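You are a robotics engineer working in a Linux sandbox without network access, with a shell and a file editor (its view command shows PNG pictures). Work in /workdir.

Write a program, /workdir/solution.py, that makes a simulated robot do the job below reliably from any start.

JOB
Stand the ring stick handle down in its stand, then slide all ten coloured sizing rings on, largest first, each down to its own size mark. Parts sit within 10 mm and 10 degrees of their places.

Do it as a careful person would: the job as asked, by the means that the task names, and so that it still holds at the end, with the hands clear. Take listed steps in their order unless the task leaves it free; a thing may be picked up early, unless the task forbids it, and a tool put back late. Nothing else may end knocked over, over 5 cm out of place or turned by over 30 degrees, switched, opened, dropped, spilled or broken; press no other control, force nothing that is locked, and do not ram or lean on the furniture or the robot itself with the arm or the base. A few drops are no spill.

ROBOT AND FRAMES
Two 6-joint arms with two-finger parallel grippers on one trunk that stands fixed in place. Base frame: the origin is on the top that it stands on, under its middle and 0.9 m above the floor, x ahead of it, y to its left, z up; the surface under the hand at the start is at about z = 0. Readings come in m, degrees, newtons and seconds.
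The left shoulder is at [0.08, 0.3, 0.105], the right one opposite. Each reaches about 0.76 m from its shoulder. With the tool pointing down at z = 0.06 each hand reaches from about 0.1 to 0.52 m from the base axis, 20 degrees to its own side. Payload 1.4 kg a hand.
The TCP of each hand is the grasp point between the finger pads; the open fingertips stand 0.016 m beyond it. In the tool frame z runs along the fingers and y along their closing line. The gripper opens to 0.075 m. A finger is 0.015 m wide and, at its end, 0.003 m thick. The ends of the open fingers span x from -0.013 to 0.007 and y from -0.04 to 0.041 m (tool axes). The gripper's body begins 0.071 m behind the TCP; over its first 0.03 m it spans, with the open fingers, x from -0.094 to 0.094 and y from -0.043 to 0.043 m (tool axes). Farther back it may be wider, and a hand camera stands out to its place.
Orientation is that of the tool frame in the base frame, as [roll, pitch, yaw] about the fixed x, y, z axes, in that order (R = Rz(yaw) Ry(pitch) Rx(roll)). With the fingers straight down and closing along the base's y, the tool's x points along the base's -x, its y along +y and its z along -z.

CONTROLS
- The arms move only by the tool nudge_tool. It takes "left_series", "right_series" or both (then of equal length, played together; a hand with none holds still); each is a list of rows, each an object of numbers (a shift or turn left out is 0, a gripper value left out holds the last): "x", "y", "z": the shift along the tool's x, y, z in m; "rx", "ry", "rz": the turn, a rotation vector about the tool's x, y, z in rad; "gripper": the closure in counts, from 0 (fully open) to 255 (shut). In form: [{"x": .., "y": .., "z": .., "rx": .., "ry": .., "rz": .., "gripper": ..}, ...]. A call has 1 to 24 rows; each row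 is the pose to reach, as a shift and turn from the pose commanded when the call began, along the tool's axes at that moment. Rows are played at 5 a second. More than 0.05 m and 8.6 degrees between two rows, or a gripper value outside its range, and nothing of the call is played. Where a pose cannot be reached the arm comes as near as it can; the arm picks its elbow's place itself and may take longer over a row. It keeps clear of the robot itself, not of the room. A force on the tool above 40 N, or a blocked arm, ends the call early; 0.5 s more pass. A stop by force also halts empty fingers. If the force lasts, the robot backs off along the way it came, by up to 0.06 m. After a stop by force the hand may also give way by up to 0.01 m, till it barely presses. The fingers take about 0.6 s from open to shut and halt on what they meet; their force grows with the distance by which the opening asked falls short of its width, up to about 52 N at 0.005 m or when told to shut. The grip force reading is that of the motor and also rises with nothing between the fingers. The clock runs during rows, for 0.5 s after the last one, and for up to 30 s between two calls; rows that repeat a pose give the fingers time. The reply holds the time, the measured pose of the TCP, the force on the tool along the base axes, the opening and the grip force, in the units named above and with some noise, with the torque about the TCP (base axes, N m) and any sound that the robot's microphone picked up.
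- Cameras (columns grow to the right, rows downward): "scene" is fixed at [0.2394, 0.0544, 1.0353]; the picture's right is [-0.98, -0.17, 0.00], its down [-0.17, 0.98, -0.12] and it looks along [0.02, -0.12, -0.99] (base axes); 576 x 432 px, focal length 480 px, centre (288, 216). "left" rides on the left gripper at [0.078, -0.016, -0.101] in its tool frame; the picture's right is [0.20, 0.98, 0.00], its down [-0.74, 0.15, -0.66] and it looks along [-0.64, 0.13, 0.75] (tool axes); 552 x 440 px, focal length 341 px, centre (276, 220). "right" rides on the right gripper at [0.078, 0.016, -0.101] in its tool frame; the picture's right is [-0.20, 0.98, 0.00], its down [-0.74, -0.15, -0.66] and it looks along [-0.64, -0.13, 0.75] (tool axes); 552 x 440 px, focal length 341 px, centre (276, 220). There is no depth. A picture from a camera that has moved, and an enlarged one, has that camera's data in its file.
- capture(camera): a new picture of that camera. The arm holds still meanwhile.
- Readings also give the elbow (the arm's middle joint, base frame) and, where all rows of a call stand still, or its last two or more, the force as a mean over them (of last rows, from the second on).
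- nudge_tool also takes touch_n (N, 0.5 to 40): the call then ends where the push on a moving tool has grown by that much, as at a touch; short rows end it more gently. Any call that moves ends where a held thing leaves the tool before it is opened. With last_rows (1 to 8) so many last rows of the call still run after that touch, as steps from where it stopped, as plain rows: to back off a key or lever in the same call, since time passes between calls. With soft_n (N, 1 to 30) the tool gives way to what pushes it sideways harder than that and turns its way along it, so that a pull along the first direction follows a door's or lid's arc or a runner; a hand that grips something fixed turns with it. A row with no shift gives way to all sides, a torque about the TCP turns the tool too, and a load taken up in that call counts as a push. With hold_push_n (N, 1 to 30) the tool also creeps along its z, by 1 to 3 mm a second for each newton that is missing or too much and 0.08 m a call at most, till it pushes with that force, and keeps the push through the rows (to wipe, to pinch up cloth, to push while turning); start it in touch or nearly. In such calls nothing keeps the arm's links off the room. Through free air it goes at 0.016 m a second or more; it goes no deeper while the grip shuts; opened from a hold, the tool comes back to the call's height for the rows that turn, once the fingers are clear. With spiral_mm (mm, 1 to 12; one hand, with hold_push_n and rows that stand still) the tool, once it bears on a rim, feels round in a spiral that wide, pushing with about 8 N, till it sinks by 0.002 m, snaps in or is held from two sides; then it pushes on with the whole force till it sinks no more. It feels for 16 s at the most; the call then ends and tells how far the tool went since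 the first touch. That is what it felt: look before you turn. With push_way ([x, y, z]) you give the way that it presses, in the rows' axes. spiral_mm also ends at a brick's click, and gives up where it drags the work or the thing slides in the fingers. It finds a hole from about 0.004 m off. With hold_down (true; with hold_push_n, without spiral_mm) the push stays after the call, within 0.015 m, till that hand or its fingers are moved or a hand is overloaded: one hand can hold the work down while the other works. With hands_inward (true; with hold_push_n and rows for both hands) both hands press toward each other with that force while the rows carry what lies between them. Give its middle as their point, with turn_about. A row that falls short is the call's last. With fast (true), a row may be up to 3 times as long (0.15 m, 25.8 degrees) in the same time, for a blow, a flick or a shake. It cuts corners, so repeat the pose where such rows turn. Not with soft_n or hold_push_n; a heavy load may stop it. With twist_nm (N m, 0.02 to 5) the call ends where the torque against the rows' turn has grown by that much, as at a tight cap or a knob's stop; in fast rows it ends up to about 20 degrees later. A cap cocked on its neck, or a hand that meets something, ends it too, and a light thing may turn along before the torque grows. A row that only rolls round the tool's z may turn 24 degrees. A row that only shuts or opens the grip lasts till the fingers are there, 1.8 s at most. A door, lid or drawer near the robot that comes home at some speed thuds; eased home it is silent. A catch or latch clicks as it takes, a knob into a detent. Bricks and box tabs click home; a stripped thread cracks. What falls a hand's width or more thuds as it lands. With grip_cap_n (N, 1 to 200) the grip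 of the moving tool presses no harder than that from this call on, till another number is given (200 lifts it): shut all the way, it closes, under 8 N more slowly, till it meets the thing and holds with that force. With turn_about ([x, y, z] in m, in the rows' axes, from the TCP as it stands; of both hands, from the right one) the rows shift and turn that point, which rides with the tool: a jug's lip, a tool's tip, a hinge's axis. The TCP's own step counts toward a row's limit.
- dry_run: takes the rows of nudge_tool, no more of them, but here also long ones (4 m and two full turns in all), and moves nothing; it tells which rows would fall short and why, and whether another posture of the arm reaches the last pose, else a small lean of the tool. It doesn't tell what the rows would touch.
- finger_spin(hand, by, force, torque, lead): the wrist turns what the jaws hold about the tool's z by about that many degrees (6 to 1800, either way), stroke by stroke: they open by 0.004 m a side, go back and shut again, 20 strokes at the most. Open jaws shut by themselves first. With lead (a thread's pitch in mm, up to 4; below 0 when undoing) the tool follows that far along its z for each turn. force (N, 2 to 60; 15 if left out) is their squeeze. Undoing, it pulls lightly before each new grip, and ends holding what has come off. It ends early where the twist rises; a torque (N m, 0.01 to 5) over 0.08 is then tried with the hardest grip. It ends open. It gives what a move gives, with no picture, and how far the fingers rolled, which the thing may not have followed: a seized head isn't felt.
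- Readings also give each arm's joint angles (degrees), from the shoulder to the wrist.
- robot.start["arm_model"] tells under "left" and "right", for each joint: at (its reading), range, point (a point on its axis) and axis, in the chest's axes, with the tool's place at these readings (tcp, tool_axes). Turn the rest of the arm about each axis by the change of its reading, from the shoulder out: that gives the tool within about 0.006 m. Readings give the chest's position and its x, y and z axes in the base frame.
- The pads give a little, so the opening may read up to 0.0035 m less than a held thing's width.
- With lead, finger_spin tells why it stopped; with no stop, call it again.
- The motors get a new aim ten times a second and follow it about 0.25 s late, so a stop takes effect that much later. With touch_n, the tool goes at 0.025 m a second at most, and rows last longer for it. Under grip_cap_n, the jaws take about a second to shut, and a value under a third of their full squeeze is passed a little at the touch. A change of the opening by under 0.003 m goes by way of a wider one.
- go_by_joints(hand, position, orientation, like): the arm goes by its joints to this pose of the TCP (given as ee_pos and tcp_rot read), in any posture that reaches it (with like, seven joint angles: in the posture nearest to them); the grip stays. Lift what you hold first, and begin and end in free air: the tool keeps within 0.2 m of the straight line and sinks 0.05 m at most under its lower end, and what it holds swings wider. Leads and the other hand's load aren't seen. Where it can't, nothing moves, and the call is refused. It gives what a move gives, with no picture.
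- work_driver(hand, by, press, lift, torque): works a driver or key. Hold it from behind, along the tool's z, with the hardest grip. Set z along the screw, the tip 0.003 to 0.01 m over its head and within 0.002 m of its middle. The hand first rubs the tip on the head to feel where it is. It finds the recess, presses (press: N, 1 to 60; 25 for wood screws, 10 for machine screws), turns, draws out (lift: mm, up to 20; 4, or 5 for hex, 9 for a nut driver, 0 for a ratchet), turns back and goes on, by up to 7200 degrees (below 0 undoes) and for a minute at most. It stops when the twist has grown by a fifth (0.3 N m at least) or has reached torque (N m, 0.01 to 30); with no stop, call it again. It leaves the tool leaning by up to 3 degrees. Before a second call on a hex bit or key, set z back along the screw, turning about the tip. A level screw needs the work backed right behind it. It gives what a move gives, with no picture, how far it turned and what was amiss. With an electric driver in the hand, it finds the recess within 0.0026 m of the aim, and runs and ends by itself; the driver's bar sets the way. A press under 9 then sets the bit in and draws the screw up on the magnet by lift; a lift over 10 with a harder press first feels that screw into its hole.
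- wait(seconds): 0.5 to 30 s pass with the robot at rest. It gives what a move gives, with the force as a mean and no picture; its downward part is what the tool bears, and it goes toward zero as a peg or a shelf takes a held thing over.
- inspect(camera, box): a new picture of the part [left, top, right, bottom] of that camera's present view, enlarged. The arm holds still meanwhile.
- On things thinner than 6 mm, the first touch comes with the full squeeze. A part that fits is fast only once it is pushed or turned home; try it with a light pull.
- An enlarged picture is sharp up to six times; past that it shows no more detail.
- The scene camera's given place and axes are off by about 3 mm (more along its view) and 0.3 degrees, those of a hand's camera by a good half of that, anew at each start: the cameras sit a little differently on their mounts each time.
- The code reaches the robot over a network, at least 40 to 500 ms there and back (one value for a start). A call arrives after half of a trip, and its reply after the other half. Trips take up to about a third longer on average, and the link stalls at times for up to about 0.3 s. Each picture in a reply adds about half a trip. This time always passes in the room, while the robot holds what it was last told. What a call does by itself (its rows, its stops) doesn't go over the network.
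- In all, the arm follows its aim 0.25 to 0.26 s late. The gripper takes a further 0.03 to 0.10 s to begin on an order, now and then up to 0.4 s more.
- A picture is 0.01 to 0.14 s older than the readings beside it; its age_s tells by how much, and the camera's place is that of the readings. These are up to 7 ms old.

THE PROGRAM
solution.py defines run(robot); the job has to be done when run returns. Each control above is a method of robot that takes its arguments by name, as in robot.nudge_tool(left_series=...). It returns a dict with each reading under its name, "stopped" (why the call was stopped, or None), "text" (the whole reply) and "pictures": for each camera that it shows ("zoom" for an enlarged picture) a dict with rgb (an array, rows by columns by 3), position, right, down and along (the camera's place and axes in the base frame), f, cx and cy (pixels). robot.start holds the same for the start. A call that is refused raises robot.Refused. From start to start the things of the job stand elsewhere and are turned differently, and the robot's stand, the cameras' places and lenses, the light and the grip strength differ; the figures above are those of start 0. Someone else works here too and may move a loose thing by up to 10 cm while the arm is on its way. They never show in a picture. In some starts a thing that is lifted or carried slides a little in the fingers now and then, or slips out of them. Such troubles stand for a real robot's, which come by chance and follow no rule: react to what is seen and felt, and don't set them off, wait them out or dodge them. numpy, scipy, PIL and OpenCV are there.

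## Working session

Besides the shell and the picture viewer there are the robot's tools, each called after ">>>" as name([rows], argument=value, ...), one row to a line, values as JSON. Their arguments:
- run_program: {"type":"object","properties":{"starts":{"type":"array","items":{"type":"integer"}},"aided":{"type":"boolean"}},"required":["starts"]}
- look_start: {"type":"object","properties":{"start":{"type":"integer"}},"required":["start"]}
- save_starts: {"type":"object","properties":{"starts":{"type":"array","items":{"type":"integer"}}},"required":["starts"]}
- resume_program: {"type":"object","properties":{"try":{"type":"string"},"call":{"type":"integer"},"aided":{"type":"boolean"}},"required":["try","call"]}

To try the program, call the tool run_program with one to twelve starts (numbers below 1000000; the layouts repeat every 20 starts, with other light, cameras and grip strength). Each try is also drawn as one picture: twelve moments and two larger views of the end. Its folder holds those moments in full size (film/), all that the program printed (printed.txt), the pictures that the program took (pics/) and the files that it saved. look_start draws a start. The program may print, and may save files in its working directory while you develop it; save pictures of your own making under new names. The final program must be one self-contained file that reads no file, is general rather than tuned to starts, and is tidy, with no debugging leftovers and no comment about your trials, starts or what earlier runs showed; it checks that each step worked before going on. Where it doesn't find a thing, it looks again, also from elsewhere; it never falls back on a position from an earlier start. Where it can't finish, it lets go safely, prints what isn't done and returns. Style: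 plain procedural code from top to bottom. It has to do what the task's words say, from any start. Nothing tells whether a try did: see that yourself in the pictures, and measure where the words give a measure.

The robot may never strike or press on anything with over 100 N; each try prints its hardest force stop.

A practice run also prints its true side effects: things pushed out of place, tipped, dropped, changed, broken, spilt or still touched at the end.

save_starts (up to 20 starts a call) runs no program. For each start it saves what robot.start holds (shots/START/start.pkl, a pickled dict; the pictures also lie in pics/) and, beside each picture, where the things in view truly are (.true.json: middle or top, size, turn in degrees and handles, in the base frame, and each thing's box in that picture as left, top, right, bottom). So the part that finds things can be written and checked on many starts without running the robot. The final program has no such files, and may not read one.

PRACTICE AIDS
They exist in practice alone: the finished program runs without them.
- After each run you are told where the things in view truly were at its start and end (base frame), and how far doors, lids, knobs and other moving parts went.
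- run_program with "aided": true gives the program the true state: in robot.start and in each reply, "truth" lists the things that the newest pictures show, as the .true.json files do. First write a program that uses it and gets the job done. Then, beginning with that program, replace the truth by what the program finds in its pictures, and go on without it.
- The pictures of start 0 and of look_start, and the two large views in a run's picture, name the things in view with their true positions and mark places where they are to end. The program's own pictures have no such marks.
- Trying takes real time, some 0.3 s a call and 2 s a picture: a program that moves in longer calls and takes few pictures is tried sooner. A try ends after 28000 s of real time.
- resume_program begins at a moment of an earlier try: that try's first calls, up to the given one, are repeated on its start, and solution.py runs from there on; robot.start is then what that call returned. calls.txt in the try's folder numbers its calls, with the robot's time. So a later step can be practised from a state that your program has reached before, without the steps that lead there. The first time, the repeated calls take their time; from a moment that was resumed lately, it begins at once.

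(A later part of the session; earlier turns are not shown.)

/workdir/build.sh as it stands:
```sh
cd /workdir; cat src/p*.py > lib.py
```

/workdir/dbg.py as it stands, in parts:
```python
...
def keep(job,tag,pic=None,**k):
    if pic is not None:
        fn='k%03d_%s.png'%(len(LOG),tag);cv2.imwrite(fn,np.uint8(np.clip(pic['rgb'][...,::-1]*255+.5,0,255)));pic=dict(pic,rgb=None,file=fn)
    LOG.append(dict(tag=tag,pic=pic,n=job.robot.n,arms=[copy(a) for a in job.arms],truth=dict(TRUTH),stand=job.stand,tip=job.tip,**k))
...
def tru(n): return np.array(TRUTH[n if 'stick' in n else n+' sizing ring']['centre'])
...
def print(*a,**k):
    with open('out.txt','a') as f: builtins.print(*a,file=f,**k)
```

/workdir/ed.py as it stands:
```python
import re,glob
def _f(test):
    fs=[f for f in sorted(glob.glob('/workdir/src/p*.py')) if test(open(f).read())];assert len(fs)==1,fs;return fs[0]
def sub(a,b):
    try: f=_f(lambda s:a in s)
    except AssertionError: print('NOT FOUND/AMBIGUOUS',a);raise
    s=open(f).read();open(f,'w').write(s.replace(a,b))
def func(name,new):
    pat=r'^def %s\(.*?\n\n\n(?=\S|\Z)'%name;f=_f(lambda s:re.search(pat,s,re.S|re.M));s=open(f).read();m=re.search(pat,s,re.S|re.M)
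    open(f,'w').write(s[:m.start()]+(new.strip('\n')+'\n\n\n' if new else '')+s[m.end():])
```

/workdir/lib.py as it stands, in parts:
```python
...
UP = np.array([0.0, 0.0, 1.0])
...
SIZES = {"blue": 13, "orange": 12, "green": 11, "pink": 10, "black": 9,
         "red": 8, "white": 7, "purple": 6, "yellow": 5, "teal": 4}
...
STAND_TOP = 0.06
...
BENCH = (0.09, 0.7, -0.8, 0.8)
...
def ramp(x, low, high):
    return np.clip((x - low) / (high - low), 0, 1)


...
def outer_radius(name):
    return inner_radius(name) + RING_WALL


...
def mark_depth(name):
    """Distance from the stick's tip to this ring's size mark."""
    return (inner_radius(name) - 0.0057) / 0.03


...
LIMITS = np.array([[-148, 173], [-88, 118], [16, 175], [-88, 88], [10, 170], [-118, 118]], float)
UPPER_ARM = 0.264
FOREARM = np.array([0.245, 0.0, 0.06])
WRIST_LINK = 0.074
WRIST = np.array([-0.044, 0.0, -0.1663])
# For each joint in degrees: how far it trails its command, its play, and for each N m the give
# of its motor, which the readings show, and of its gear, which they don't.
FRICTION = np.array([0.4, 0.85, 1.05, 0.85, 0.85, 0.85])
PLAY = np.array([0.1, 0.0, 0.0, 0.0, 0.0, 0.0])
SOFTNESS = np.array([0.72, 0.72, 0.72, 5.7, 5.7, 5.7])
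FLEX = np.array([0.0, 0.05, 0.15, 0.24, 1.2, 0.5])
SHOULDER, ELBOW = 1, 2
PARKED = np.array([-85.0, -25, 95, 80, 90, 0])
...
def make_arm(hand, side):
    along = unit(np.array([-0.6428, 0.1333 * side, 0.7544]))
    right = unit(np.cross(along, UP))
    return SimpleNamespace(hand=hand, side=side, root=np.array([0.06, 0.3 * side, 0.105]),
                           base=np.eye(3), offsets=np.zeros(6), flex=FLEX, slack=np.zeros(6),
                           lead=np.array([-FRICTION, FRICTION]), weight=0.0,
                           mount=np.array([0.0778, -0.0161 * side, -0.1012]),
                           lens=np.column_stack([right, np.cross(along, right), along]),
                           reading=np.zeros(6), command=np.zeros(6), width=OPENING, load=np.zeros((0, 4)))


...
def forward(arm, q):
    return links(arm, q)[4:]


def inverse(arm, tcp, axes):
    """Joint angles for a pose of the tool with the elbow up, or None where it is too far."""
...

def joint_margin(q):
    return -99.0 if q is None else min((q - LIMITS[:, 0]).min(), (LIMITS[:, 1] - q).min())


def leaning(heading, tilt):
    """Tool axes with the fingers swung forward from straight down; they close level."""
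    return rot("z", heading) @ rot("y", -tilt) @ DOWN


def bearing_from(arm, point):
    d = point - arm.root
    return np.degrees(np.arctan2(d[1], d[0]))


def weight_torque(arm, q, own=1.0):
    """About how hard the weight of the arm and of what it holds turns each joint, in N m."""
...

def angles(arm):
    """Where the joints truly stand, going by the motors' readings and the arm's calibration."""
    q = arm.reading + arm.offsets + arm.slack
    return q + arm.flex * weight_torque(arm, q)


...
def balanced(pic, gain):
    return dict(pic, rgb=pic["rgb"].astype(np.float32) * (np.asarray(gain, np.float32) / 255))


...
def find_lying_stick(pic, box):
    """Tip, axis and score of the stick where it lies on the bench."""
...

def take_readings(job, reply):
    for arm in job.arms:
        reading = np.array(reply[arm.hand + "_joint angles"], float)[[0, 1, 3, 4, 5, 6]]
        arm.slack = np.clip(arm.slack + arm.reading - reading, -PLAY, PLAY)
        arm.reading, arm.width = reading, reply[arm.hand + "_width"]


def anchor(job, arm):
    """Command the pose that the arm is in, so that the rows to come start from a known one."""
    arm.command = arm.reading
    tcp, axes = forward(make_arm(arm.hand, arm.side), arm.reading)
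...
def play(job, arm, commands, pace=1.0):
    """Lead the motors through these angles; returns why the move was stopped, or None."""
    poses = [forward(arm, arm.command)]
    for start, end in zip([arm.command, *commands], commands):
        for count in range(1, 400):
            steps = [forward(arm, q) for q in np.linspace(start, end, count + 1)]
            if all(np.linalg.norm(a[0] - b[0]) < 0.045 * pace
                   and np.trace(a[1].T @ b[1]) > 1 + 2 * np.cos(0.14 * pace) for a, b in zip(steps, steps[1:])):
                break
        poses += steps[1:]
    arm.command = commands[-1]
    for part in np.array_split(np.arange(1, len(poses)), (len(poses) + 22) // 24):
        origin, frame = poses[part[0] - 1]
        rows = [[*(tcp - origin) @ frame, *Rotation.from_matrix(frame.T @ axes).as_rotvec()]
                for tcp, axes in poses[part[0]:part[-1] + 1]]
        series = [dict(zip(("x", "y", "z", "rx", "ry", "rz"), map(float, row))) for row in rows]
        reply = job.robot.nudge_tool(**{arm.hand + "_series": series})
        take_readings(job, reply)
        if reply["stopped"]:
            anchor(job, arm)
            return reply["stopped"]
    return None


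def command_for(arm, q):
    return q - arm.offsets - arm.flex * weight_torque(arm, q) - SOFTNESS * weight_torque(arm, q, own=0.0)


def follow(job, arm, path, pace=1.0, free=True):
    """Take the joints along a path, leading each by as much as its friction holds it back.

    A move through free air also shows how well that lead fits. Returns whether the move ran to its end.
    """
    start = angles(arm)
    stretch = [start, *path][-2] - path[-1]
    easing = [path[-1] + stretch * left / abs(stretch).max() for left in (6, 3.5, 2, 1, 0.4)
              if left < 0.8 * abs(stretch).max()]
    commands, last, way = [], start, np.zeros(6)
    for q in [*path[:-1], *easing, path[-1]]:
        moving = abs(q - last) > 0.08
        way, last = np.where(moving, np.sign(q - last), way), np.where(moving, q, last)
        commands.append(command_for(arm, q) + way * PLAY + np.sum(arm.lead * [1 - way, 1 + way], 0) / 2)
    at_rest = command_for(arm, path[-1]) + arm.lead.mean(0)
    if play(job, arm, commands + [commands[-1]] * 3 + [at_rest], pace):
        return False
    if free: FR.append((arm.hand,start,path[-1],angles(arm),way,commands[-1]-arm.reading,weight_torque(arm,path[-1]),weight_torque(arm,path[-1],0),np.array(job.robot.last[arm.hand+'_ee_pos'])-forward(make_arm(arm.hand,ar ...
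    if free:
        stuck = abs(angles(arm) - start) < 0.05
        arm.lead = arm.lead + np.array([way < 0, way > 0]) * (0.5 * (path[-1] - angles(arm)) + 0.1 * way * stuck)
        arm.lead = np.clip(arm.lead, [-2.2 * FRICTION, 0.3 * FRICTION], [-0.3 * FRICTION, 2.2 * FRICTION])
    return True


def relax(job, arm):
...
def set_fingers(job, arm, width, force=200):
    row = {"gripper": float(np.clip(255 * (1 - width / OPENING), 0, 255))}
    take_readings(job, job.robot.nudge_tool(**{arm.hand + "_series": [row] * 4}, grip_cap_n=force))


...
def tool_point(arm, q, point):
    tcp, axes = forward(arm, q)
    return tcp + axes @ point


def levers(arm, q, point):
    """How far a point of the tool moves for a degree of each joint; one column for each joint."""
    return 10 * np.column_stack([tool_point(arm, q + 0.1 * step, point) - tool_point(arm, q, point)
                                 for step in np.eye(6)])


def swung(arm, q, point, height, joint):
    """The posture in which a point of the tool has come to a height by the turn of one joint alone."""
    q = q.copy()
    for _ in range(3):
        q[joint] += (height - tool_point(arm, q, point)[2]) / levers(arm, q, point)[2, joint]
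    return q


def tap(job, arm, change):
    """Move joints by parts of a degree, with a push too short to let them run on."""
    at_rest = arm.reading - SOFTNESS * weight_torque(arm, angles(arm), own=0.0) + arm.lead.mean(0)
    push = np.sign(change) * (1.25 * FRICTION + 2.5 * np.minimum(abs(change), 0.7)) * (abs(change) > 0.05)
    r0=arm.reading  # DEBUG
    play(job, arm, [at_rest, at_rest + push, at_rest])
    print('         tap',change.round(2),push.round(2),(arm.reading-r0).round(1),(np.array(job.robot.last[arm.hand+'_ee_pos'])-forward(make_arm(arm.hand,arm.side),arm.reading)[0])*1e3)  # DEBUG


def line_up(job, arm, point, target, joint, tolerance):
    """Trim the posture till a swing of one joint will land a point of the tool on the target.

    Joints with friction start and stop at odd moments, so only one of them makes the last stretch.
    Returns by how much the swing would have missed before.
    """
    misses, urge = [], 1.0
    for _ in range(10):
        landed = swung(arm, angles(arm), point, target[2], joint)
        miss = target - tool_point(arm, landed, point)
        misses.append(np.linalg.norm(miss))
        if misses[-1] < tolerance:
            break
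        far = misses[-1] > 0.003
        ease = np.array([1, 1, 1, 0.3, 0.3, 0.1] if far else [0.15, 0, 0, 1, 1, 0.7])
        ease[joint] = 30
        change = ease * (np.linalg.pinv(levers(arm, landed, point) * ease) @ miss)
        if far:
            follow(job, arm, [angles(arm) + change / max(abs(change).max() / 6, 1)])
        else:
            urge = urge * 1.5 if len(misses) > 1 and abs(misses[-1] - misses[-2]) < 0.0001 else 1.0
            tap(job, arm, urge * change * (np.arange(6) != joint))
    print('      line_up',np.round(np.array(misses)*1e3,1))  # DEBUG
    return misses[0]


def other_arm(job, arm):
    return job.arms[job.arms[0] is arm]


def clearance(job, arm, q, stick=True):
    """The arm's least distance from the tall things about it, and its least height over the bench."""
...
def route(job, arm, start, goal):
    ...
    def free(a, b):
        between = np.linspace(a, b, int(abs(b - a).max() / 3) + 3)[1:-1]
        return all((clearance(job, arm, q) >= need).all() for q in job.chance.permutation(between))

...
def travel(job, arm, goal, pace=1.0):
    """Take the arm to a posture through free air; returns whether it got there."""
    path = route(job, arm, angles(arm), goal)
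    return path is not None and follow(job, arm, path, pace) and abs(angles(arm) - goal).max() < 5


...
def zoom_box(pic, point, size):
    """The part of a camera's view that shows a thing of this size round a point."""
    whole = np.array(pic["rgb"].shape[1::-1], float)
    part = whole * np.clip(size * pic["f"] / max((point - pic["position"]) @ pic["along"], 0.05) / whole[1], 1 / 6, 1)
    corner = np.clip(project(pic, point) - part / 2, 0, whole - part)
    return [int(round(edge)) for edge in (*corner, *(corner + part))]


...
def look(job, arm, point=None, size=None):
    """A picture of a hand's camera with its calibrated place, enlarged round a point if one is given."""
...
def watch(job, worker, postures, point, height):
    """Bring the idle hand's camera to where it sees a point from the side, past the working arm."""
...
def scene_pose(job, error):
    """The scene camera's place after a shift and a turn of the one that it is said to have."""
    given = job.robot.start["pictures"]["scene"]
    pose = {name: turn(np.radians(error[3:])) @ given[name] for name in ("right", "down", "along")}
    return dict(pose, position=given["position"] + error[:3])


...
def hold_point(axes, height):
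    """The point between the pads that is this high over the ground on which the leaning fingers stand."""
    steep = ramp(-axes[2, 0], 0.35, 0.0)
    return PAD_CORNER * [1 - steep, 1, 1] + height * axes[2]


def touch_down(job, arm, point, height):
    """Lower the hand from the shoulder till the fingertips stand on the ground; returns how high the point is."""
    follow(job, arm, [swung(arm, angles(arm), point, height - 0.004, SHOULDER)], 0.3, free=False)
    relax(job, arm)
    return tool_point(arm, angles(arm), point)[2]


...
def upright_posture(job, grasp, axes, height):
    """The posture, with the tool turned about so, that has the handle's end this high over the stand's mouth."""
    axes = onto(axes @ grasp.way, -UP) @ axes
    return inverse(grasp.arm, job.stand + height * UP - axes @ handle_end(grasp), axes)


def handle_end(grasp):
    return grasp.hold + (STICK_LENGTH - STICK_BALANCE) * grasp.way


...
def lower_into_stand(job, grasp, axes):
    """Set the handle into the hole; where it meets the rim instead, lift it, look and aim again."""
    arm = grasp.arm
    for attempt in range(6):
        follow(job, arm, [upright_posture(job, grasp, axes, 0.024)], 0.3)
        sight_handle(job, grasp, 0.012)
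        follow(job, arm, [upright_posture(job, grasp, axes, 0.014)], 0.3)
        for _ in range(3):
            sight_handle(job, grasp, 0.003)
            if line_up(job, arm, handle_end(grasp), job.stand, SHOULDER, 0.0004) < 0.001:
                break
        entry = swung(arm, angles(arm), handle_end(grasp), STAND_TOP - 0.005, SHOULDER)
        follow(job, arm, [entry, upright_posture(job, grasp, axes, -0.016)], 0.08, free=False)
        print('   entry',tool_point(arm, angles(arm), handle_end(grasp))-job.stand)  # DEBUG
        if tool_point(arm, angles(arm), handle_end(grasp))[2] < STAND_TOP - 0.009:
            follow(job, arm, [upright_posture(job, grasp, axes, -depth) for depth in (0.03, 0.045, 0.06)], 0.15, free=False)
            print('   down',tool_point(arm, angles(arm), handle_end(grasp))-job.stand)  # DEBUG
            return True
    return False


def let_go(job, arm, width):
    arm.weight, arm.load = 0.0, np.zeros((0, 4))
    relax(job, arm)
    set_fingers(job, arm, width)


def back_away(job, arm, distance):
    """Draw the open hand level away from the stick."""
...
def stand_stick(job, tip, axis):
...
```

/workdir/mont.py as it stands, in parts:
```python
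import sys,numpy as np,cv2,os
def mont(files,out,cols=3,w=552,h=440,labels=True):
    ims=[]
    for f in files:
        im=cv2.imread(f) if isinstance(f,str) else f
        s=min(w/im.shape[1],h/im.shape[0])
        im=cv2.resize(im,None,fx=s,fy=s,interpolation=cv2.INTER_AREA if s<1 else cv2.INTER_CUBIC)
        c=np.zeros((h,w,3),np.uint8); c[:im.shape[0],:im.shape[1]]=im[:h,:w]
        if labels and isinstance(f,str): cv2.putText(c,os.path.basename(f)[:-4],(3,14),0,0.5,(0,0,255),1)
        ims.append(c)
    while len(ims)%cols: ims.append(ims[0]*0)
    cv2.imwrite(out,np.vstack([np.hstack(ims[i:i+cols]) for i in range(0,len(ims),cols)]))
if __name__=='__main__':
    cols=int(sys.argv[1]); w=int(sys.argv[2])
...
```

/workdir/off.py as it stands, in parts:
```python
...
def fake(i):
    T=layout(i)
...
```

```bash
cd /workdir; python3 - <<'E'
from ed import *
sub('''# For each joint in degrees: how far it trails its command, its play, and for each N m the give
# of its motor, which the readings show, and of its gear, which they don't.
FRICTION = np.array([0.4, 0.85, 1.05, 0.85, 0.85, 0.85])
PLAY = np.array([0.1, 0.0, 0.0, 0.0, 0.0, 0.0])
''','''# For each joint in degrees: how far it trails its command and its play; for each N m of load, how much
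# farther it trails, the give of its motor, which the readings show, and of its gear, which they don't.
FRICTION = np.array([0.5, 0.3, 0.25, 0.8, 0.8, 0.85])
PLAY = np.array([0.1, 0.0, 0.0, 0.0, 0.0, 0.0])
DRAG = np.array([0.0, 0.137, 0.137, 0.12, 0.12, 0.12])
''')
sub('''lead=np.array([-FRICTION, FRICTION]), weight=0.0,''','''trim=np.zeros((2, 6)), urge=np.zeros((2, 6)), weight=0.0,''')
func('joint_margin','''def joint_margin(q):
    """Degrees to the nearest joint limit, or to where the wrist comes over the arm's own foot."""
    if q is None:
        return -99.0
    upper, fore, hand = np.radians(np.cumsum(q[1:4]))
    out = UPPER_ARM * np.sin(upper) + FOREARM[0] * np.sin(fore) - FOREARM[2] * np.cos(fore) + WRIST_LINK * np.sin(hand)
    return min((q - LIMITS[:, 0]).min(), (LIMITS[:, 1] - q).min(), 400 * (out - 0.03))
''')
sub('''def angles(arm):''','''def friction(arm, q):
    return FRICTION + DRAG * abs(weight_torque(arm, q))


def angles(arm):''')
func('take_readings','''def take_readings(job, reply):
    """Note both arms' readings; the finer one of the TCP makes up for the rounding of the joints'."""
    for arm in job.arms:
        plain = make_arm(arm.hand, arm.side)
        reading = np.array(reply[arm.hand + "_joint angles"], float)[[0, 1, 3, 4, 5, 6]]
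        rest = reply[arm.hand + "_ee_pos"] - forward(plain, reading)[0]
        reading += np.clip(np.linalg.pinv(levers(plain, reading, np.zeros(3))) @ rest, -0.06, 0.06)
        arm.slack = np.clip(arm.slack + arm.reading - reading, -PLAY, PLAY)
        arm.reading, arm.width = reading, reply[arm.hand + "_width"]
''')
func('follow','''def follow(job, arm, path, pace=1.0, free=True):
    """Take the joints along a path, leading each by as much as its friction holds it back.

    A move through free air also shows how well that lead fits. Returns whether the move ran to its end.
    """
    start = angles(arm)
    stretch = [start, *path][-2] - path[-1]
    easing = [path[-1] + stretch * left / abs(stretch).max() for left in (6, 3.5, 2, 1, 0.4)
              if left < 0.8 * abs(stretch).max()]
    commands, last, way = [], start, np.zeros(6)
    for q in [*path[:-1], *easing, path[-1]]:
        moving = abs(q - last) > 0.08
        way, last = np.where(moving, np.sign(q - last), way), np.where(moving, q, last)
        lead = way * (PLAY + friction(arm, q)) + np.sum(arm.trim * [1 - way, 1 + way], 0) / 2
        commands.append(command_for(arm, q) + lead)
    at_rest = command_for(arm, path[-1]) + arm.trim.mean(0)
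    arm.urge = np.zeros((2, 6))
    if play(job, arm, commands + [commands[-1]] * 3 + [at_rest], pace):
        return False
    if free: FR.append((arm.hand,start,path[-1],angles(arm),way,commands[-1]-arm.reading,weight_torque(arm,path[-1]),weight_torque(arm,path[-1],0)))  # DEBUG
    if free:
        short = 0.3 * (path[-1] - angles(arm)) * (abs(path[-1] - start) > 0.5)
        arm.trim = np.clip(arm.trim + np.array([way < 0, way > 0]) * short, -0.7, 0.7)
    return True
''')
func('tap','''def tap(job, arm, change):
    """Move joints by parts of a degree, with a push too short to let them run on; learn how hard it must be."""
    change = np.clip(change, -0.7, 0.7) * (abs(change) > 0.05)
    before, way, ways = arm.reading, np.sign(change), np.array([change < 0, change > 0])
    at_rest = before - SOFTNESS * weight_torque(arm, angles(arm), own=0.0) + arm.trim.mean(0)
    push = 1.3 * way * friction(arm, before) + 2.5 * change + np.sum(arm.urge * ways, 0)
    play(job, arm, [at_rest, at_rest + push, at_rest])
    moved = arm.reading - before
    print('         tap',change.round(2),push.round(2),moved.round(2))  # DEBUG
    arm.urge = np.clip(arm.urge + ways * (1.5 * (change - moved) + 0.2 * way * (moved * way < 0.04)), -2.5, 2.5)
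''')
sub('''    misses, urge = [], 1.0
''','''    misses = []
''')
sub('''            urge = urge * 1.5 if len(misses) > 1 and abs(misses[-1] - misses[-2]) < 0.0001 else 1.0
            tap(job, arm, urge * change * (np.arange(6) != joint))''','''            tap(job, arm, change * (np.arange(6) != joint))''')
sub('''        if reply["stopped"]:
            anchor(job, arm)
            return reply["stopped"]
    return None''','''        if reply["stopped"]:
            break
    if reply["stopped"] or abs(arm.reading - arm.command).max() > 12:
        anchor(job, arm)
        return reply["stopped"] or "the arm did not follow"
    return None''')
sub('''        return all((clearance(job, arm, q) >= need).all() for q in job.chance.permutation(between))''','''        return all(joint_margin(q) > 0 and (clearance(job, arm, q) >= need).all() for q in job.chance.permutation(between))''')
sub('''        entry = swung(arm, angles(arm), handle_end(grasp), STAND_TOP - 0.005, SHOULDER)
        follow(job, arm, [entry, upright_posture(job, grasp, axes, -0.016)], 0.08, free=False)
''','''        follow(job, arm, [swung(arm, angles(arm), handle_end(grasp), STAND_TOP - 0.01, SHOULDER)], 0.08, free=False)
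        print('   entry0',tool_point(arm, angles(arm), handle_end(grasp))-job.stand)  # DEBUG
        follow(job, arm, [upright_posture(job, grasp, forward(arm, angles(arm))[1], -0.018)], 0.08, free=False)
''')
sub("< STAND_TOP - 0.009:","< STAND_TOP - 0.011:")
E
sh build.sh; cat > t.py <<'E'
from off import *
for i in range(20):
    job=fake(i);job.tip=job.stand+.242*UP;s='%2d %s'%(i,job.stand[:2])
    for arm in job.arms:
        s+=' | '+arm.hand[0]+' r=%.2f'%np.linalg.norm((job.stand-arm.root)[:2])
        for tilt in (40,45,50,55):
            best=(-99,0)
            for dh in range(-60,61,10):
                h=bearing_from(arm,job.stand)+dh;hold=hold_point(leaning(0,45),.004);m=99
                for d in np.arange(-.025,.171,.015):
                    R=leaning(h,tilt+(65-tilt)*ramp(d,.025,.08));q=inverse(arm,job.tip-d*UP-R@hold,R);m=min(m,joint_margin(q))
                    if m>0 and clearance(job,arm,q,False)[0]<.005: m=-50
                if m-abs(dh)*.2>best[0]-abs(best[1])*.2: best=(m,dh)
            s+=' %3d/%3d'%best
    print(s)
E
python3 t.py
```

```text
 0 [0.35  0.085] | l r=0.36   4/  0  14/  0  22/  0  31/  0 | r r=0.48 -99/  0 -99/  0 -99/  0  28/  0
 1 [0.337 0.033] | l r=0.38   1/  0  13/  0  23/  0  32/  0 | r r=0.43 -99/  0   6/  0  21/  0  32/  0
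 2 [0.354 0.066] | l r=0.38   2/  0  13/  0  23/  0  31/  0 | r r=0.47 -99/  0 -99/  0  15/  0  29/  0
 3 [0.296 0.023] | l r=0.36   3/  0  13/  0  22/  0  31/  0 | r r=0.40  -2/  0  12/  0  22/  0  32/  0
 4 [0.341 0.127] | l r=0.33   5/  0  13/  0  21/  0  27/  0 | r r=0.51 -99/  0 -99/  0 -99/  0  12/  0
 5 [ 0.372 -0.141] | l r=0.54 -99/  0 -99/  0 -99/  0 -99/  0 | r r=0.35   4/  0  14/  0  22/  0  30/  0
 6 [0.581 0.204] | l r=0.53 -99/  0 -99/  0 -99/  0 -99/  0 | r r=0.72 -99/  0 -99/  0 -99/  0 -99/  0
 7 [0.347 0.084] | l r=0.36   4/  0  14/  0  22/  0  31/  0 | r r=0.48 -99/  0 -99/  0   5/  0  28/  0
 8 [0.309 0.027] | l r=0.37   3/  0  13/  0  23/  0  31/  0 | r r=0.41 -99/  0  11/  0  22/  0  32/  0
 9 [ 0.364 -0.022] | l r=0.44 -99/  0   1/  0  20/  0  31/  0 | r r=0.41 -99/  0  11/  0  22/  0  32/  0
10 [ 0.395 -0.109] | l r=0.53 -99/  0 -99/  0 -99/  0 -99/  0 | r r=0.39   1/  0  13/  0  23/  0  32/  0
11 [0.385 0.271] | l r=0.33   5/  0  13/  0  21/  0  27/  0 | r r=0.66 -99/  0 -99/  0 -99/  0 -99/  0
12 [ 0.346 -0.037] | l r=0.44 -99/  0   2/  0  20/  0  31/  0 | r r=0.39   0/  0  13/  0  23/  0  32/  0
13 [0.338 0.146] | l r=0.32   5/  0  13/  0  21/  0  26/  0 | r r=0.53 -99/  0 -99/  0 -99/  0 -99/  0
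14 [0.474 0.045] | l r=0.49 -99/  0 -99/  0 -99/  0  27/  0 | r r=0.54 -99/  0 -99/  0 -99/  0 -99/  0
15 [0.369 0.139] | l r=0.35   4/  0  14/  0  22/  0  30/  0 | r r=0.54 -99/  0 -99/  0 -99/  0 -99/  0
16 [0.442 0.045] | l r=0.46 -99/  0 -99/  0  17/  0  30/  0 | r r=0.51 -99/  0 -99/  0 -99/  0   8/  0
17 [0.423 0.156] | l r=0.39   0/  0  13/  0  23/  0  32/  0 | r r=0.58 -99/  0 -99/  0 -99/  0 -99/  0
18 [ 0.284 -0.091] | l r=0.45 -99/  0 -99/  0  19/  0  31/  0 | r r=0.31   5/  0  13/  0  20/  0  25/  0
19 [0.354 0.128] | l r=0.34   5/  0  14/  0  22/  0  28/  0 | r r=0.52 -99/  0 -99/  0 -99/  0 -99/  0
```

```bash
cd /workdir; cat > e9.py <<'E'
def ring_try(job,name,force):
    ring=job.rings[name];best=None
    for arm in job.arms:
        for tilt in (45,48,51,54,57,60):
            hold=hold_point(leaning(0,45),.004);h=bearing_from(arm,job.tip);R=leaning(h,tilt)
            if joint_margin(inverse(arm,job.tip+.025*UP-R@hold,R))<8: continue
            for dh in range(-60,61,10):
                P=leaning(bearing_from(arm,ring)+dh,45);q=inverse(arm,ring-P@hold,P)
                if joint_margin(q)>4 and clearance(job,arm,q)[0]>.01:
                    c=abs(dh)+3*(tilt-45)
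                    if best is None or c<best[0]: best=c,arm,q,hold,h,tilt
    if best is None: return print(name,'no plan')
    c,arm,q,hold,h,tilt=best;other=other_arm(job,arm);print('==',name,c,arm.hand,q.round(),tilt,job.robot.n)
    set_fingers(job,arm,2*outer_radius(name)+.016)
    if not travel(job,arm,swung(arm,q,hold,ring[2]+.03,SHOULDER)): return print('no route')
    keep(job,'hover',look(job,arm,ring,.06),name=name,ring=ring,hand=arm.hand,off=job.off)
    line_up(job,arm,hold,ring,SHOULDER,.001)
    print('touch',touch_down(job,arm,hold,ring[2])-ring[2],tool_point(arm,angles(arm),hold)-ring)
    keep(job,'down',look(job,arm,ring,.05),name=name,ring=ring,hand=arm.hand)
    set_fingers(job,arm,0,force);print('width',arm.width,2*outer_radius(name),job.robot.last[arm.hand+'_grip_force'])
    follow(job,arm,[swung(arm,angles(arm),hold,.08,SHOULDER)],.5)
    def at(d,t=None):
        R=leaning(h,tilt+(65-tilt)*ramp(d,.025,.08)*(mark_depth(name)>.08));return inverse(arm,job.tip-d*UP-R@hold,R)
    print('travel',travel(job,arm,at(-.025),.7),arm.width,watch(job,arm,[at(-.025),at(.08),at(.17)],job.tip,.33))
    def pics(tag,size=.04):
        p=tool_point(arm,angles(arm),hold)
        for a,t in((arm,''),(other,'_o')): keep(job,tag+t,look(job,a,p-.005*UP,size),name=name,hold=hold,p=p,hand=arm.hand)
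        print(tag,job.robot.n,(p-job.tip)*1e3,(tru(name)-tru('ring stick')-.145*UP)*1e3,TRUTH[name+' sizing ring'].get('tilt'),TRUTH['ring stick']['tilt'],arm.width)
    follow(job,arm,[at(-.011)],.3);line_up(job,arm,hold,job.tip+.004*UP,ELBOW,.0004);pics('over')
    job.robot.capture(camera=other.hand)
    job.tip=job.tip+(tool_point(arm,angles(arm),hold)-job.tip)-(tru(name)-tru('ring stick')-.145*UP)
    line_up(job,arm,hold,job.tip+.004*UP,ELBOW,.0004)
    follow(job,arm,[swung(arm,angles(arm),hold,job.tip[2]-.008,ELBOW)],.1,free=False);pics('on')
    follow(job,arm,[at(d) for d in np.linspace(.02,mark_depth(name)-.012,12)],.3,free=False);pics('low',.08)
    let_go(job,arm,.05);back_away(job,arm,.06);keep(job,'after',look(job,arm,job.tip-mark_depth(name)*UP,.12))
    print('seated',(job.tip[2]-tru(name)[2])*1e3,(.302-tru(name)[2])*1e3,mark_depth(name)*1e3,TRUTH[name+' sizing ring'],TRUTH['ring stick'])
    travel(job,arm,PARKED);travel(job,other,PARKED)
    keep(job,'tipscene',dict(balanced(job.robot.inspect(camera='scene',box=zoom_box(job.robot.start['pictures']['scene'],job.tip,.05))['pictures']['zoom'],1.),**scene_pose(job,job.scene_error)))
def main(job):
    tip,ax,s=find_lying_stick(job.above,BENCH);stand=job.stand
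    print(stand_stick(job,tip,ax),job.robot.n)
    job.stand=stand
    for name,f in zip(SIZES,(15,8,4,8,8,8,8,8,8,8)):
        job.tip=stand+.242*UP
        ring_try(job,name,f)
E
cat lib.py dbg.py e9.py > solution.py
```

```text
(no output)
```

>>> run_program(starts=[3], aided=true)

```text
start 3: the program ran to its end; ended at 1033 s after 485 calls; force stops 0; side effects: none; picture: runs/017_start3/film.png
truly, at the start (base frame, m): ring stick stand middle [0.296, 0.023, 0.03], turned -167.0 degrees; ring stick middle [0.437, -0.136, 0.01], turned 90.0 degrees; black sizing ring middle [0.424, -0.024, 0.004], turned -4.0 degrees; blue sizing ring middle [0.269, 0.206, 0.004], turned 33.0 degrees; purple sizing ring middle [0.407, 0.054, 0.004], turned -176.0 degrees; green sizing ring middle [0.281, 0.126, 0.004], turned -23.0 degrees; white sizing ring middle [0.254, -0.082, 0.004], turned -146.0 degrees; orange sizing ring middle [0.497, -0.022, 0.004], turned -93.0 degrees; yellow sizing ring middle [0.209, -0.062, 0.01], turned 34.0 degrees; red sizing ring middle [0.35, -0.296, 0.004], turned -165.0 degrees; pink sizing ring middle [0.215, -0.387, 0.01], turned -104.0 degrees; brass wire spool middle [0.452, 0.27, 0.011], turned -90.0 degrees; wrapped bead ring middle [0.405, 0.387, 0.004], turned -90.0 degrees; wire tail middle [0.431, 0.378, 0.0], turned -90.0 degrees; brass wire middle [0.525, -0.28, 0.001]; steel bench block middle [0.28, 0.4, 0.01], turned -82.0 degrees
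truly, at the end (base frame, m): ring stick stand middle [0.294, 0.029, 0.03], turned -175.0 degrees; ring stick middle [0.294, 0.028, 0.157], turned -107.0 degrees; black sizing ring middle [0.294, 0.028, 0.179], turned 5.0 degrees; blue sizing ring middle [0.294, 0.028, 0.125], turned 5.0 degrees; purple sizing ring middle [0.294, 0.028, 0.222], turned 173.0 degrees; green sizing ring middle [0.294, 0.028, 0.154], turned -38.0 degrees; white sizing ring middle [0.294, 0.028, 0.208], turned -130.0 degrees; orange sizing ring middle [0.294, 0.028, 0.138], turned -100.0 degrees; yellow sizing ring middle [0.294, 0.028, 0.234], turned 51.0 degrees; red sizing ring middle [0.294, 0.029, 0.193], turned -114.0 degrees; pink sizing ring middle [0.294, 0.028, 0.166], turned 5.0 degrees; ring size board middle [0.177, 0.017, 0.003], turned -88.0 degrees; stone bead middle [0.457, 0.028, 0.003], turned -94.0 degrees; ring size board middle [0.216, -0.334, 0.003], turned -106.0 degrees; brass wire spool middle [0.452, 0.27, 0.011], turned -90.0 degrees; steel bench block middle [0.28, 0.4, 0.01], turned -82.0 degrees
truly, parts that move: chain-nose pliers handle turns from 34 (shut) to 0 (open) degrees: 34 at the start, 34 to 34 on the way, 34 at the end; green ring box lid turns from 0 (shut) to 95 (open) degrees: -0 at the start, -0 to -0 on the way, -0 at the end; wire nippers handle turns from 20 (shut) to 0 (open) degrees: 20 at the start, 20 to 20 on the way, 20 at the end
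```

```bash
cd /workdir; grep -v " tap" runs/017_start3/out.txt | cut -c1-250 | sed "s/'size': [^]]*], //g; s/'name': //g"
```

```text
mount [ 0.0797 -0.0163 -0.1002] [-0.  0. -0.]
mount [ 0.0773  0.0147 -0.1015] [-0.0001  0.     -0.0001]
[ 8  6 10  6  7  5  5  1  3 12  1 14  2  8  4  4  5  3  4  3 10 13  1  9  2  2  9  4]
off [ 0.0008 -0.0009  0.    ] [0.001  0.0009 0.    ] [ 0.001 -0.001  0.03 ]
   collar 0.6826764941215515 [-0.0001 -0.0013 -0.    ]
      line_up [0.7]
   touch 0.0016533358549281844
   handle 0.44 0.65 0.57 [1.2799 0.1491 0.0134] [0.7053 0.4539 0.0142] [-3.6258  2.1143  0.    ] [0.092, 0.383] 0.08788877967830275
   handle 0.39 0.67 0.56 [ 0.6069 -0.0848 -0.0017] [-0.0431 -0.1315 -0.0005] [-0.304 -0.051  0.   ] [0.076, 0.367] 0.0718263311435351
      line_up [1.  0.7 1.2 0.9 0.6 0.8 0. ]
   handle 0.41 0.65 0.58 [-0.75    0.066   0.0018] [-0.0322  0.0366  0.0003] [-0.7975  0.4869  0.    ] [0.078, 0.369] 0.07402349316963117
      line_up [0.9 0.8 0.8 0.7 0.7 0.4]
   entry0 [ 0.0009 -0.0015 -0.0079]
   entry [ 0.0009 -0.0003 -0.0162]
   down [ 0.007 -0.001 -0.045]
True 139
== blue 0 left [ 23. -33. 164.   5.  90.   0.] 45 139
      line_up [1.6 1.6 0.9]
touch 0.003562904106148984 [ 0.0015 -0.0004  0.0036]
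width 0.025 0.0260564 14.5
travel True 0.0251 True
      line_up [1.5 0.7 0.5 0.5 0.2]
over 159 [ 0.422  -0.7444  9.5257] [ 0. -5.  8.] 1 0 0.0251
      line_up [4.5 1.8 0.9 0.8 0.5 0.3]
on 168 [ -1.5154   2.5593 -10.0218] [ -2.   3. -10.] 4 0 0.0251
low 172 [   0.3844   -0.8531 -166.7439] [   0.    0. -168.] 4 1 0.0251
seated 178.52569329135082 177.0 179.94000000000003 {'blue sizing ring', 'centre': [0.294, 0.028, 0.125], 'yaw': 5.0, 'tilt': 1, 'foot_top_z': [0.121, 0.13]} {'ring stick', 'centre': [0.294, 0.028, 0.157]
== orange 0 left [36. 38. 89.  8. 90.  0.] 45 180
      line_up [3.4 0.6]
touch 0.0012202011025969541 [ 0.0003 -0.0007  0.0012]
width 0.0245 0.0252436 11.4
travel True 0.0245 True
      line_up [1.7 1.1 0.3]
over 198 [ 0.7313 -0.6671 10.7999] [ 0. -4.  9.] 0 0 0.0245
      line_up [3.4 1.4 0.6 0.3]
on 205 [-1.6623  2.9302 -9.9471] [ -1.   3. -10.] 3 0 0.0245
low 209 [  -0.601    -0.159  -153.2247] [   0.    0. -154.] 3 1 0.0245
seated 165.79986828986776 163.99999999999997 166.39333333333337 {'orange sizing ring', 'centre': [0.294, 0.029, 0.138], 'yaw': -100.0, 'tilt': 2, 'foot_top_z': [0.134, 0.143]} {'ring stick', 'centre': [0
== green 0 left [ 37. -16. 156.  -4.  90.   0.] 45 218
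      line_up [3.4 1.7 0.7]
touch 0.002771120905197523 [0.0017 0.0009 0.0028]
width 0.0234 0.024430799999999996 5.7
travel True 0.0234 True
      line_up [1.5 0.9 0.2]
over 236 [ 0.6713 -1.1424 11.4458] [ 0. -7. 10.] 1 0 0.0234
      line_up [6.2 0.3]
on 241 [ -1.8413   2.6708 -12.0184] [  0.   4. -12.] 4 0 0.0234
low 245 [  -0.1213   -2.3682 -138.4037] [   0.    0. -139.] 3 1 0.0234
seated 148.44578191193366 147.0 152.8466666666666 {'green sizing ring', 'centre': [0.294, 0.028, 0.155], 'yaw': -34.0, 'tilt': 1, 'foot_top_z': [0.151, 0.159]} {'ring stick', 'centre': [0.294, 0.029, 0.1
== pink 20 right [-12. -51. 165.  28. 115.  28.] 45 254
      line_up [1.1 0.9]
touch 0.003282240667192366 [ 0.0015 -0.0031  0.0033]
width 0.0227 0.023618 10.0
travel True 0.0227 True
      line_up [0.1]
over 269 [0.3508 0.5516 8.5247] [ 2. -8.  7.] 1 0 0.0227
      line_up [8.6 1.  1.  1.3 0.7 0.9 0.9 0.4]
on 280 [-1.1737 -2.1599 -8.5071] [-2. -1. -8.] 3 0 0.0227
low 284 [   0.2744    2.4185 -121.5084] [   0.    1. -121.] 6 1 0.0224
seated 137.52472510348016 135.99999999999997 139.3 {'pink sizing ring', 'centre': [0.294, 0.029, 0.166], 'yaw': 5.0, 'tilt': 1, 'foot_top_z': [0.162, 0.171]} {'ring stick', 'centre': [0.294, 0.028, 0.157
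== black 0 right [ 35.  19. 118.  -2.  90.   0.] 45 292
      line_up [3.4 0.4]
touch 0.001449246668787903 [0.0005 0.0002 0.0014]
width 0.0219 0.022805199999999998 11.2
travel True 0.0219 True
      line_up [0.8 0.8 0.6 0.6 0.3]
over 311 [0.26   0.534  9.1281] [ 2. -5.  7.] 1 0 0.0219
      line_up [5.7 0.3]
on 316 [ -1.0719  -2.5786 -10.1182] [-2. -2. -9.] 3 0 0.0219
low 320 [   1.8772    4.3374 -100.9261] [   1.    1. -100.] 8 1 0.0218
seated 124.12806835428391 122.0 125.7533333333333 {'black sizing ring', 'centre': [0.294, 0.028, 0.18], 'yaw': 5.0, 'tilt': 1, 'foot_top_z': [0.175, 0.184]} {'ring stick', 'centre': [0.294, 0.028, 0.157]
== red 0 right [ -1. -16. 154.  -3.  90.   0.] 45 328
      line_up [3.5 0.7]
touch 0.003731337466221153 [ 0.0018 -0.      0.0037]
width 0.021 0.0219924 10.7
travel True 0.021 True
      line_up [1.7 1.7 0.8 0.3]
over 347 [ 1.0762  1.4967 13.3304] [ 1. -4. 12.] 1 0 0.021
      line_up [5.  0.9 1.  0.2]
on 354 [ -1.358   -2.4279 -10.1595] [ -1.  -3. -10.] 3 0 0.021
low 358 [  2.0058   4.2562 -82.0778] [  0.   0. -82.] 10 1 0.021
seated 110.3303755112332 108.99999999999999 112.20666666666666 {'red sizing ring', 'centre': [0.294, 0.028, 0.193], 'yaw': -115.0, 'tilt': 2, 'foot_top_z': [0.188, 0.197]} {'ring stick', 'centre': [0.294
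== white 0 left [ 62.  15. 124.  -4.  90.   0.] 45 367
      line_up [2.5 1.3 0.6]
touch 0.0019607466116221186 [ 0.0001 -0.0009  0.002 ]
width 0.0201 0.0211796 10.4
travel True 0.0201 True
      line_up [1.6 0.6 0.4 0.8 0.3]
over 387 [ 0.4609 -0.9248 10.0762] [ 0. -6.  8.] 0 0 0.0201
      line_up [5.5 1.2 0.6 0.2]
on 394 [ -1.6825   2.1078 -10.906 ] [  0.   2. -11.] 3 0 0.0201
low 397 [ -0.2866   0.4251 -84.9029] [  1.   1. -85.] 5 1 0.02
seated 96.07616412601475 94.0 98.66000000000001 {'white sizing ring', 'centre': [0.294, 0.028, 0.208], 'yaw': -129.0, 'tilt': 1, 'foot_top_z': [0.203, 0.212]} {'ring stick', 'centre': [0.294, 0.028, 0.15
== purple 0 left [ 35.  16. 124.  -4.  90.   0.] 45 405
      line_up [2.2 1.2 0.3]
touch 0.0016537150248865738 [ 0.0003 -0.0004  0.0017]
width 0.0195 0.020366799999999997 7.7
travel True 0.0195 True
      line_up [1.8 1.1 0.6 0.9 0.3]
over 426 [ 0.6497 -1.157  11.7996] [ 1. -5. 10.] 1 0 0.0195
      line_up [4.2 1.8 0.4]
on 432 [-1.8031  2.6645 -9.6381] [-2.  1. -9.] 3 0 0.0195
low 435 [  2.225   -0.4825 -63.1324] [  1.   0. -63.] 7 1 0.0195
seated 81.79956460686196 79.99999999999999 85.1133333333333 {'purple sizing ring', 'centre': [0.294, 0.028, 0.222], 'yaw': 175.0, 'tilt': 1, 'foot_top_z': [0.218, 0.227]} {'ring stick', 'centre': [0.294, 0
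== yellow 0 left [ 66.   7. 133.  -5.  90.   0.] 45 444
      line_up [4.1 2.6 2.3 0.9]
touch 0.0016524096520704329 [ 0.0013 -0.      0.0017]
width 0.0184 0.019554 11.0
travel True 0.0184 True
      line_up [1.6 0.3]
over 462 [ 1.1625 -1.0446 11.421 ] [ 1. -6. 10.] 2 0 0.0184
      line_up [5.2 1.9 0.7 0.9 0.5 0.4]
on 471 [-1.6917  2.3923 -9.598 ] [-1.  1. -9.] 4 0 0.0184
low 474 [ -0.2474  -0.3315 -59.7554] [  0.  -1. -60.] 1 0 0.0184
seated 69.42104266213909 67.99999999999997 71.56666666666665 {'yellow sizing ring', 'centre': [0.294, 0.028, 0.234], 'yaw': 51.0, 'tilt': 1, 'foot_top_z': [0.23, 0.239]} {'ring stick', 'centre': [0.294, 0.
== teal 0 left [ 66. -29. 160.   4.  89.   0.] 45 482
no route
```

```bash
cd /workdir/runs/017_start3; ls k*over*.png | grep -v hover | head -20 | tr '\n' ' '; python3 ../../mont.py 4 480 $(ls k*_over*.png | sed -n '1,2p;7,10p;13,18p')
```

```text
k006_over.png k007_over_o.png k016_over.png k017_over_o.png k026_over.png k027_over_o.png k036_over.png k037_over_o.png k046_over.png k047_over_o.png k056_over.png k057_over_o.png k066_over.png k067_over_o.png k076_over.png k077_over_o.png k086_over.png k087_over_o.png 
```

View /workdir/pics/m.png

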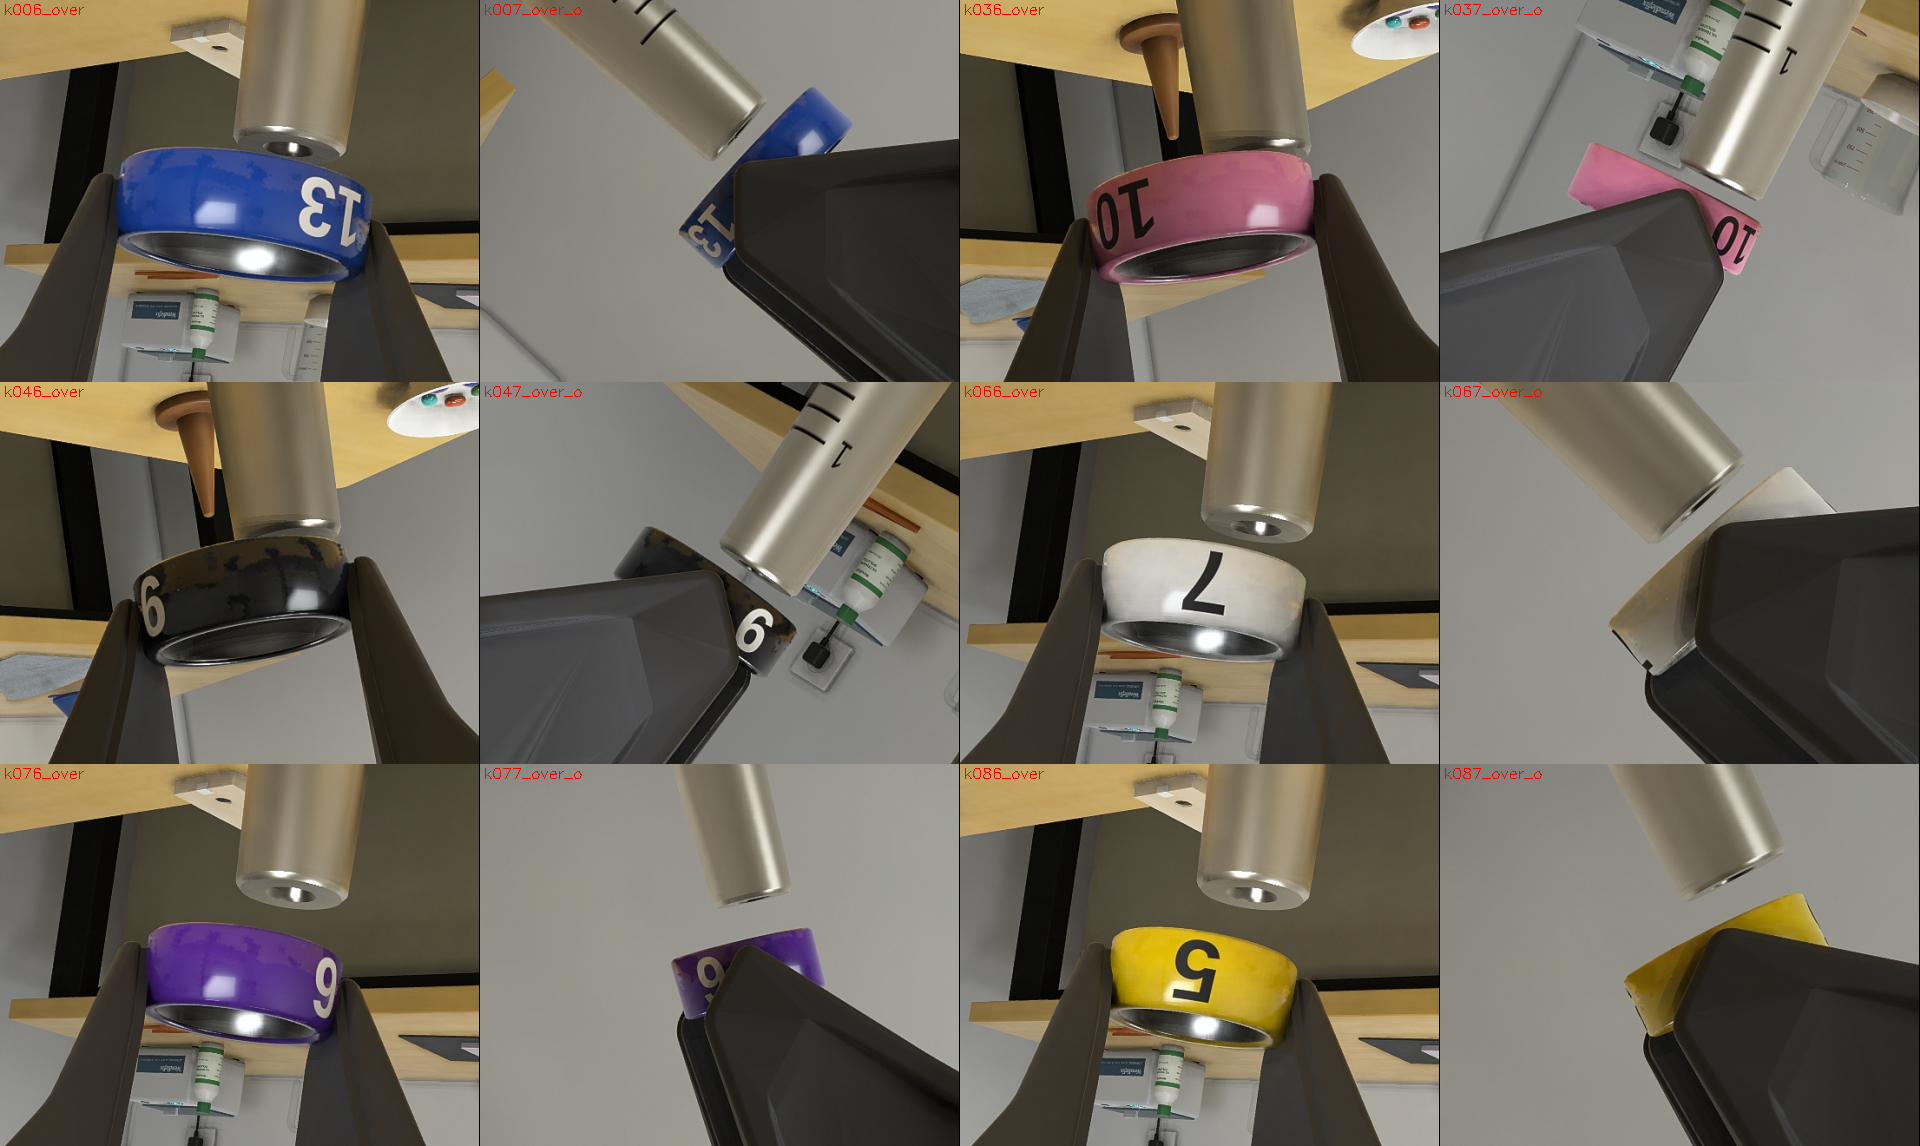

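```bash
cd /workdir/runs/017_start3; python3 ../../mont.py 5 380 k004_hover.png k044_hover.png k064_hover.png k084_hover.png k034_hover.png k045_down.png k085_down.png k048_on.png k049_on_o.png k088_on.png k010_low.png k050_low.png k051_low_o.png k012_after.png k092_after.png k013_tipscene.png k093_tipscene.png $(ls pics/*.png | grep -v zoom | tail -3)
```

```text
(no output)
```

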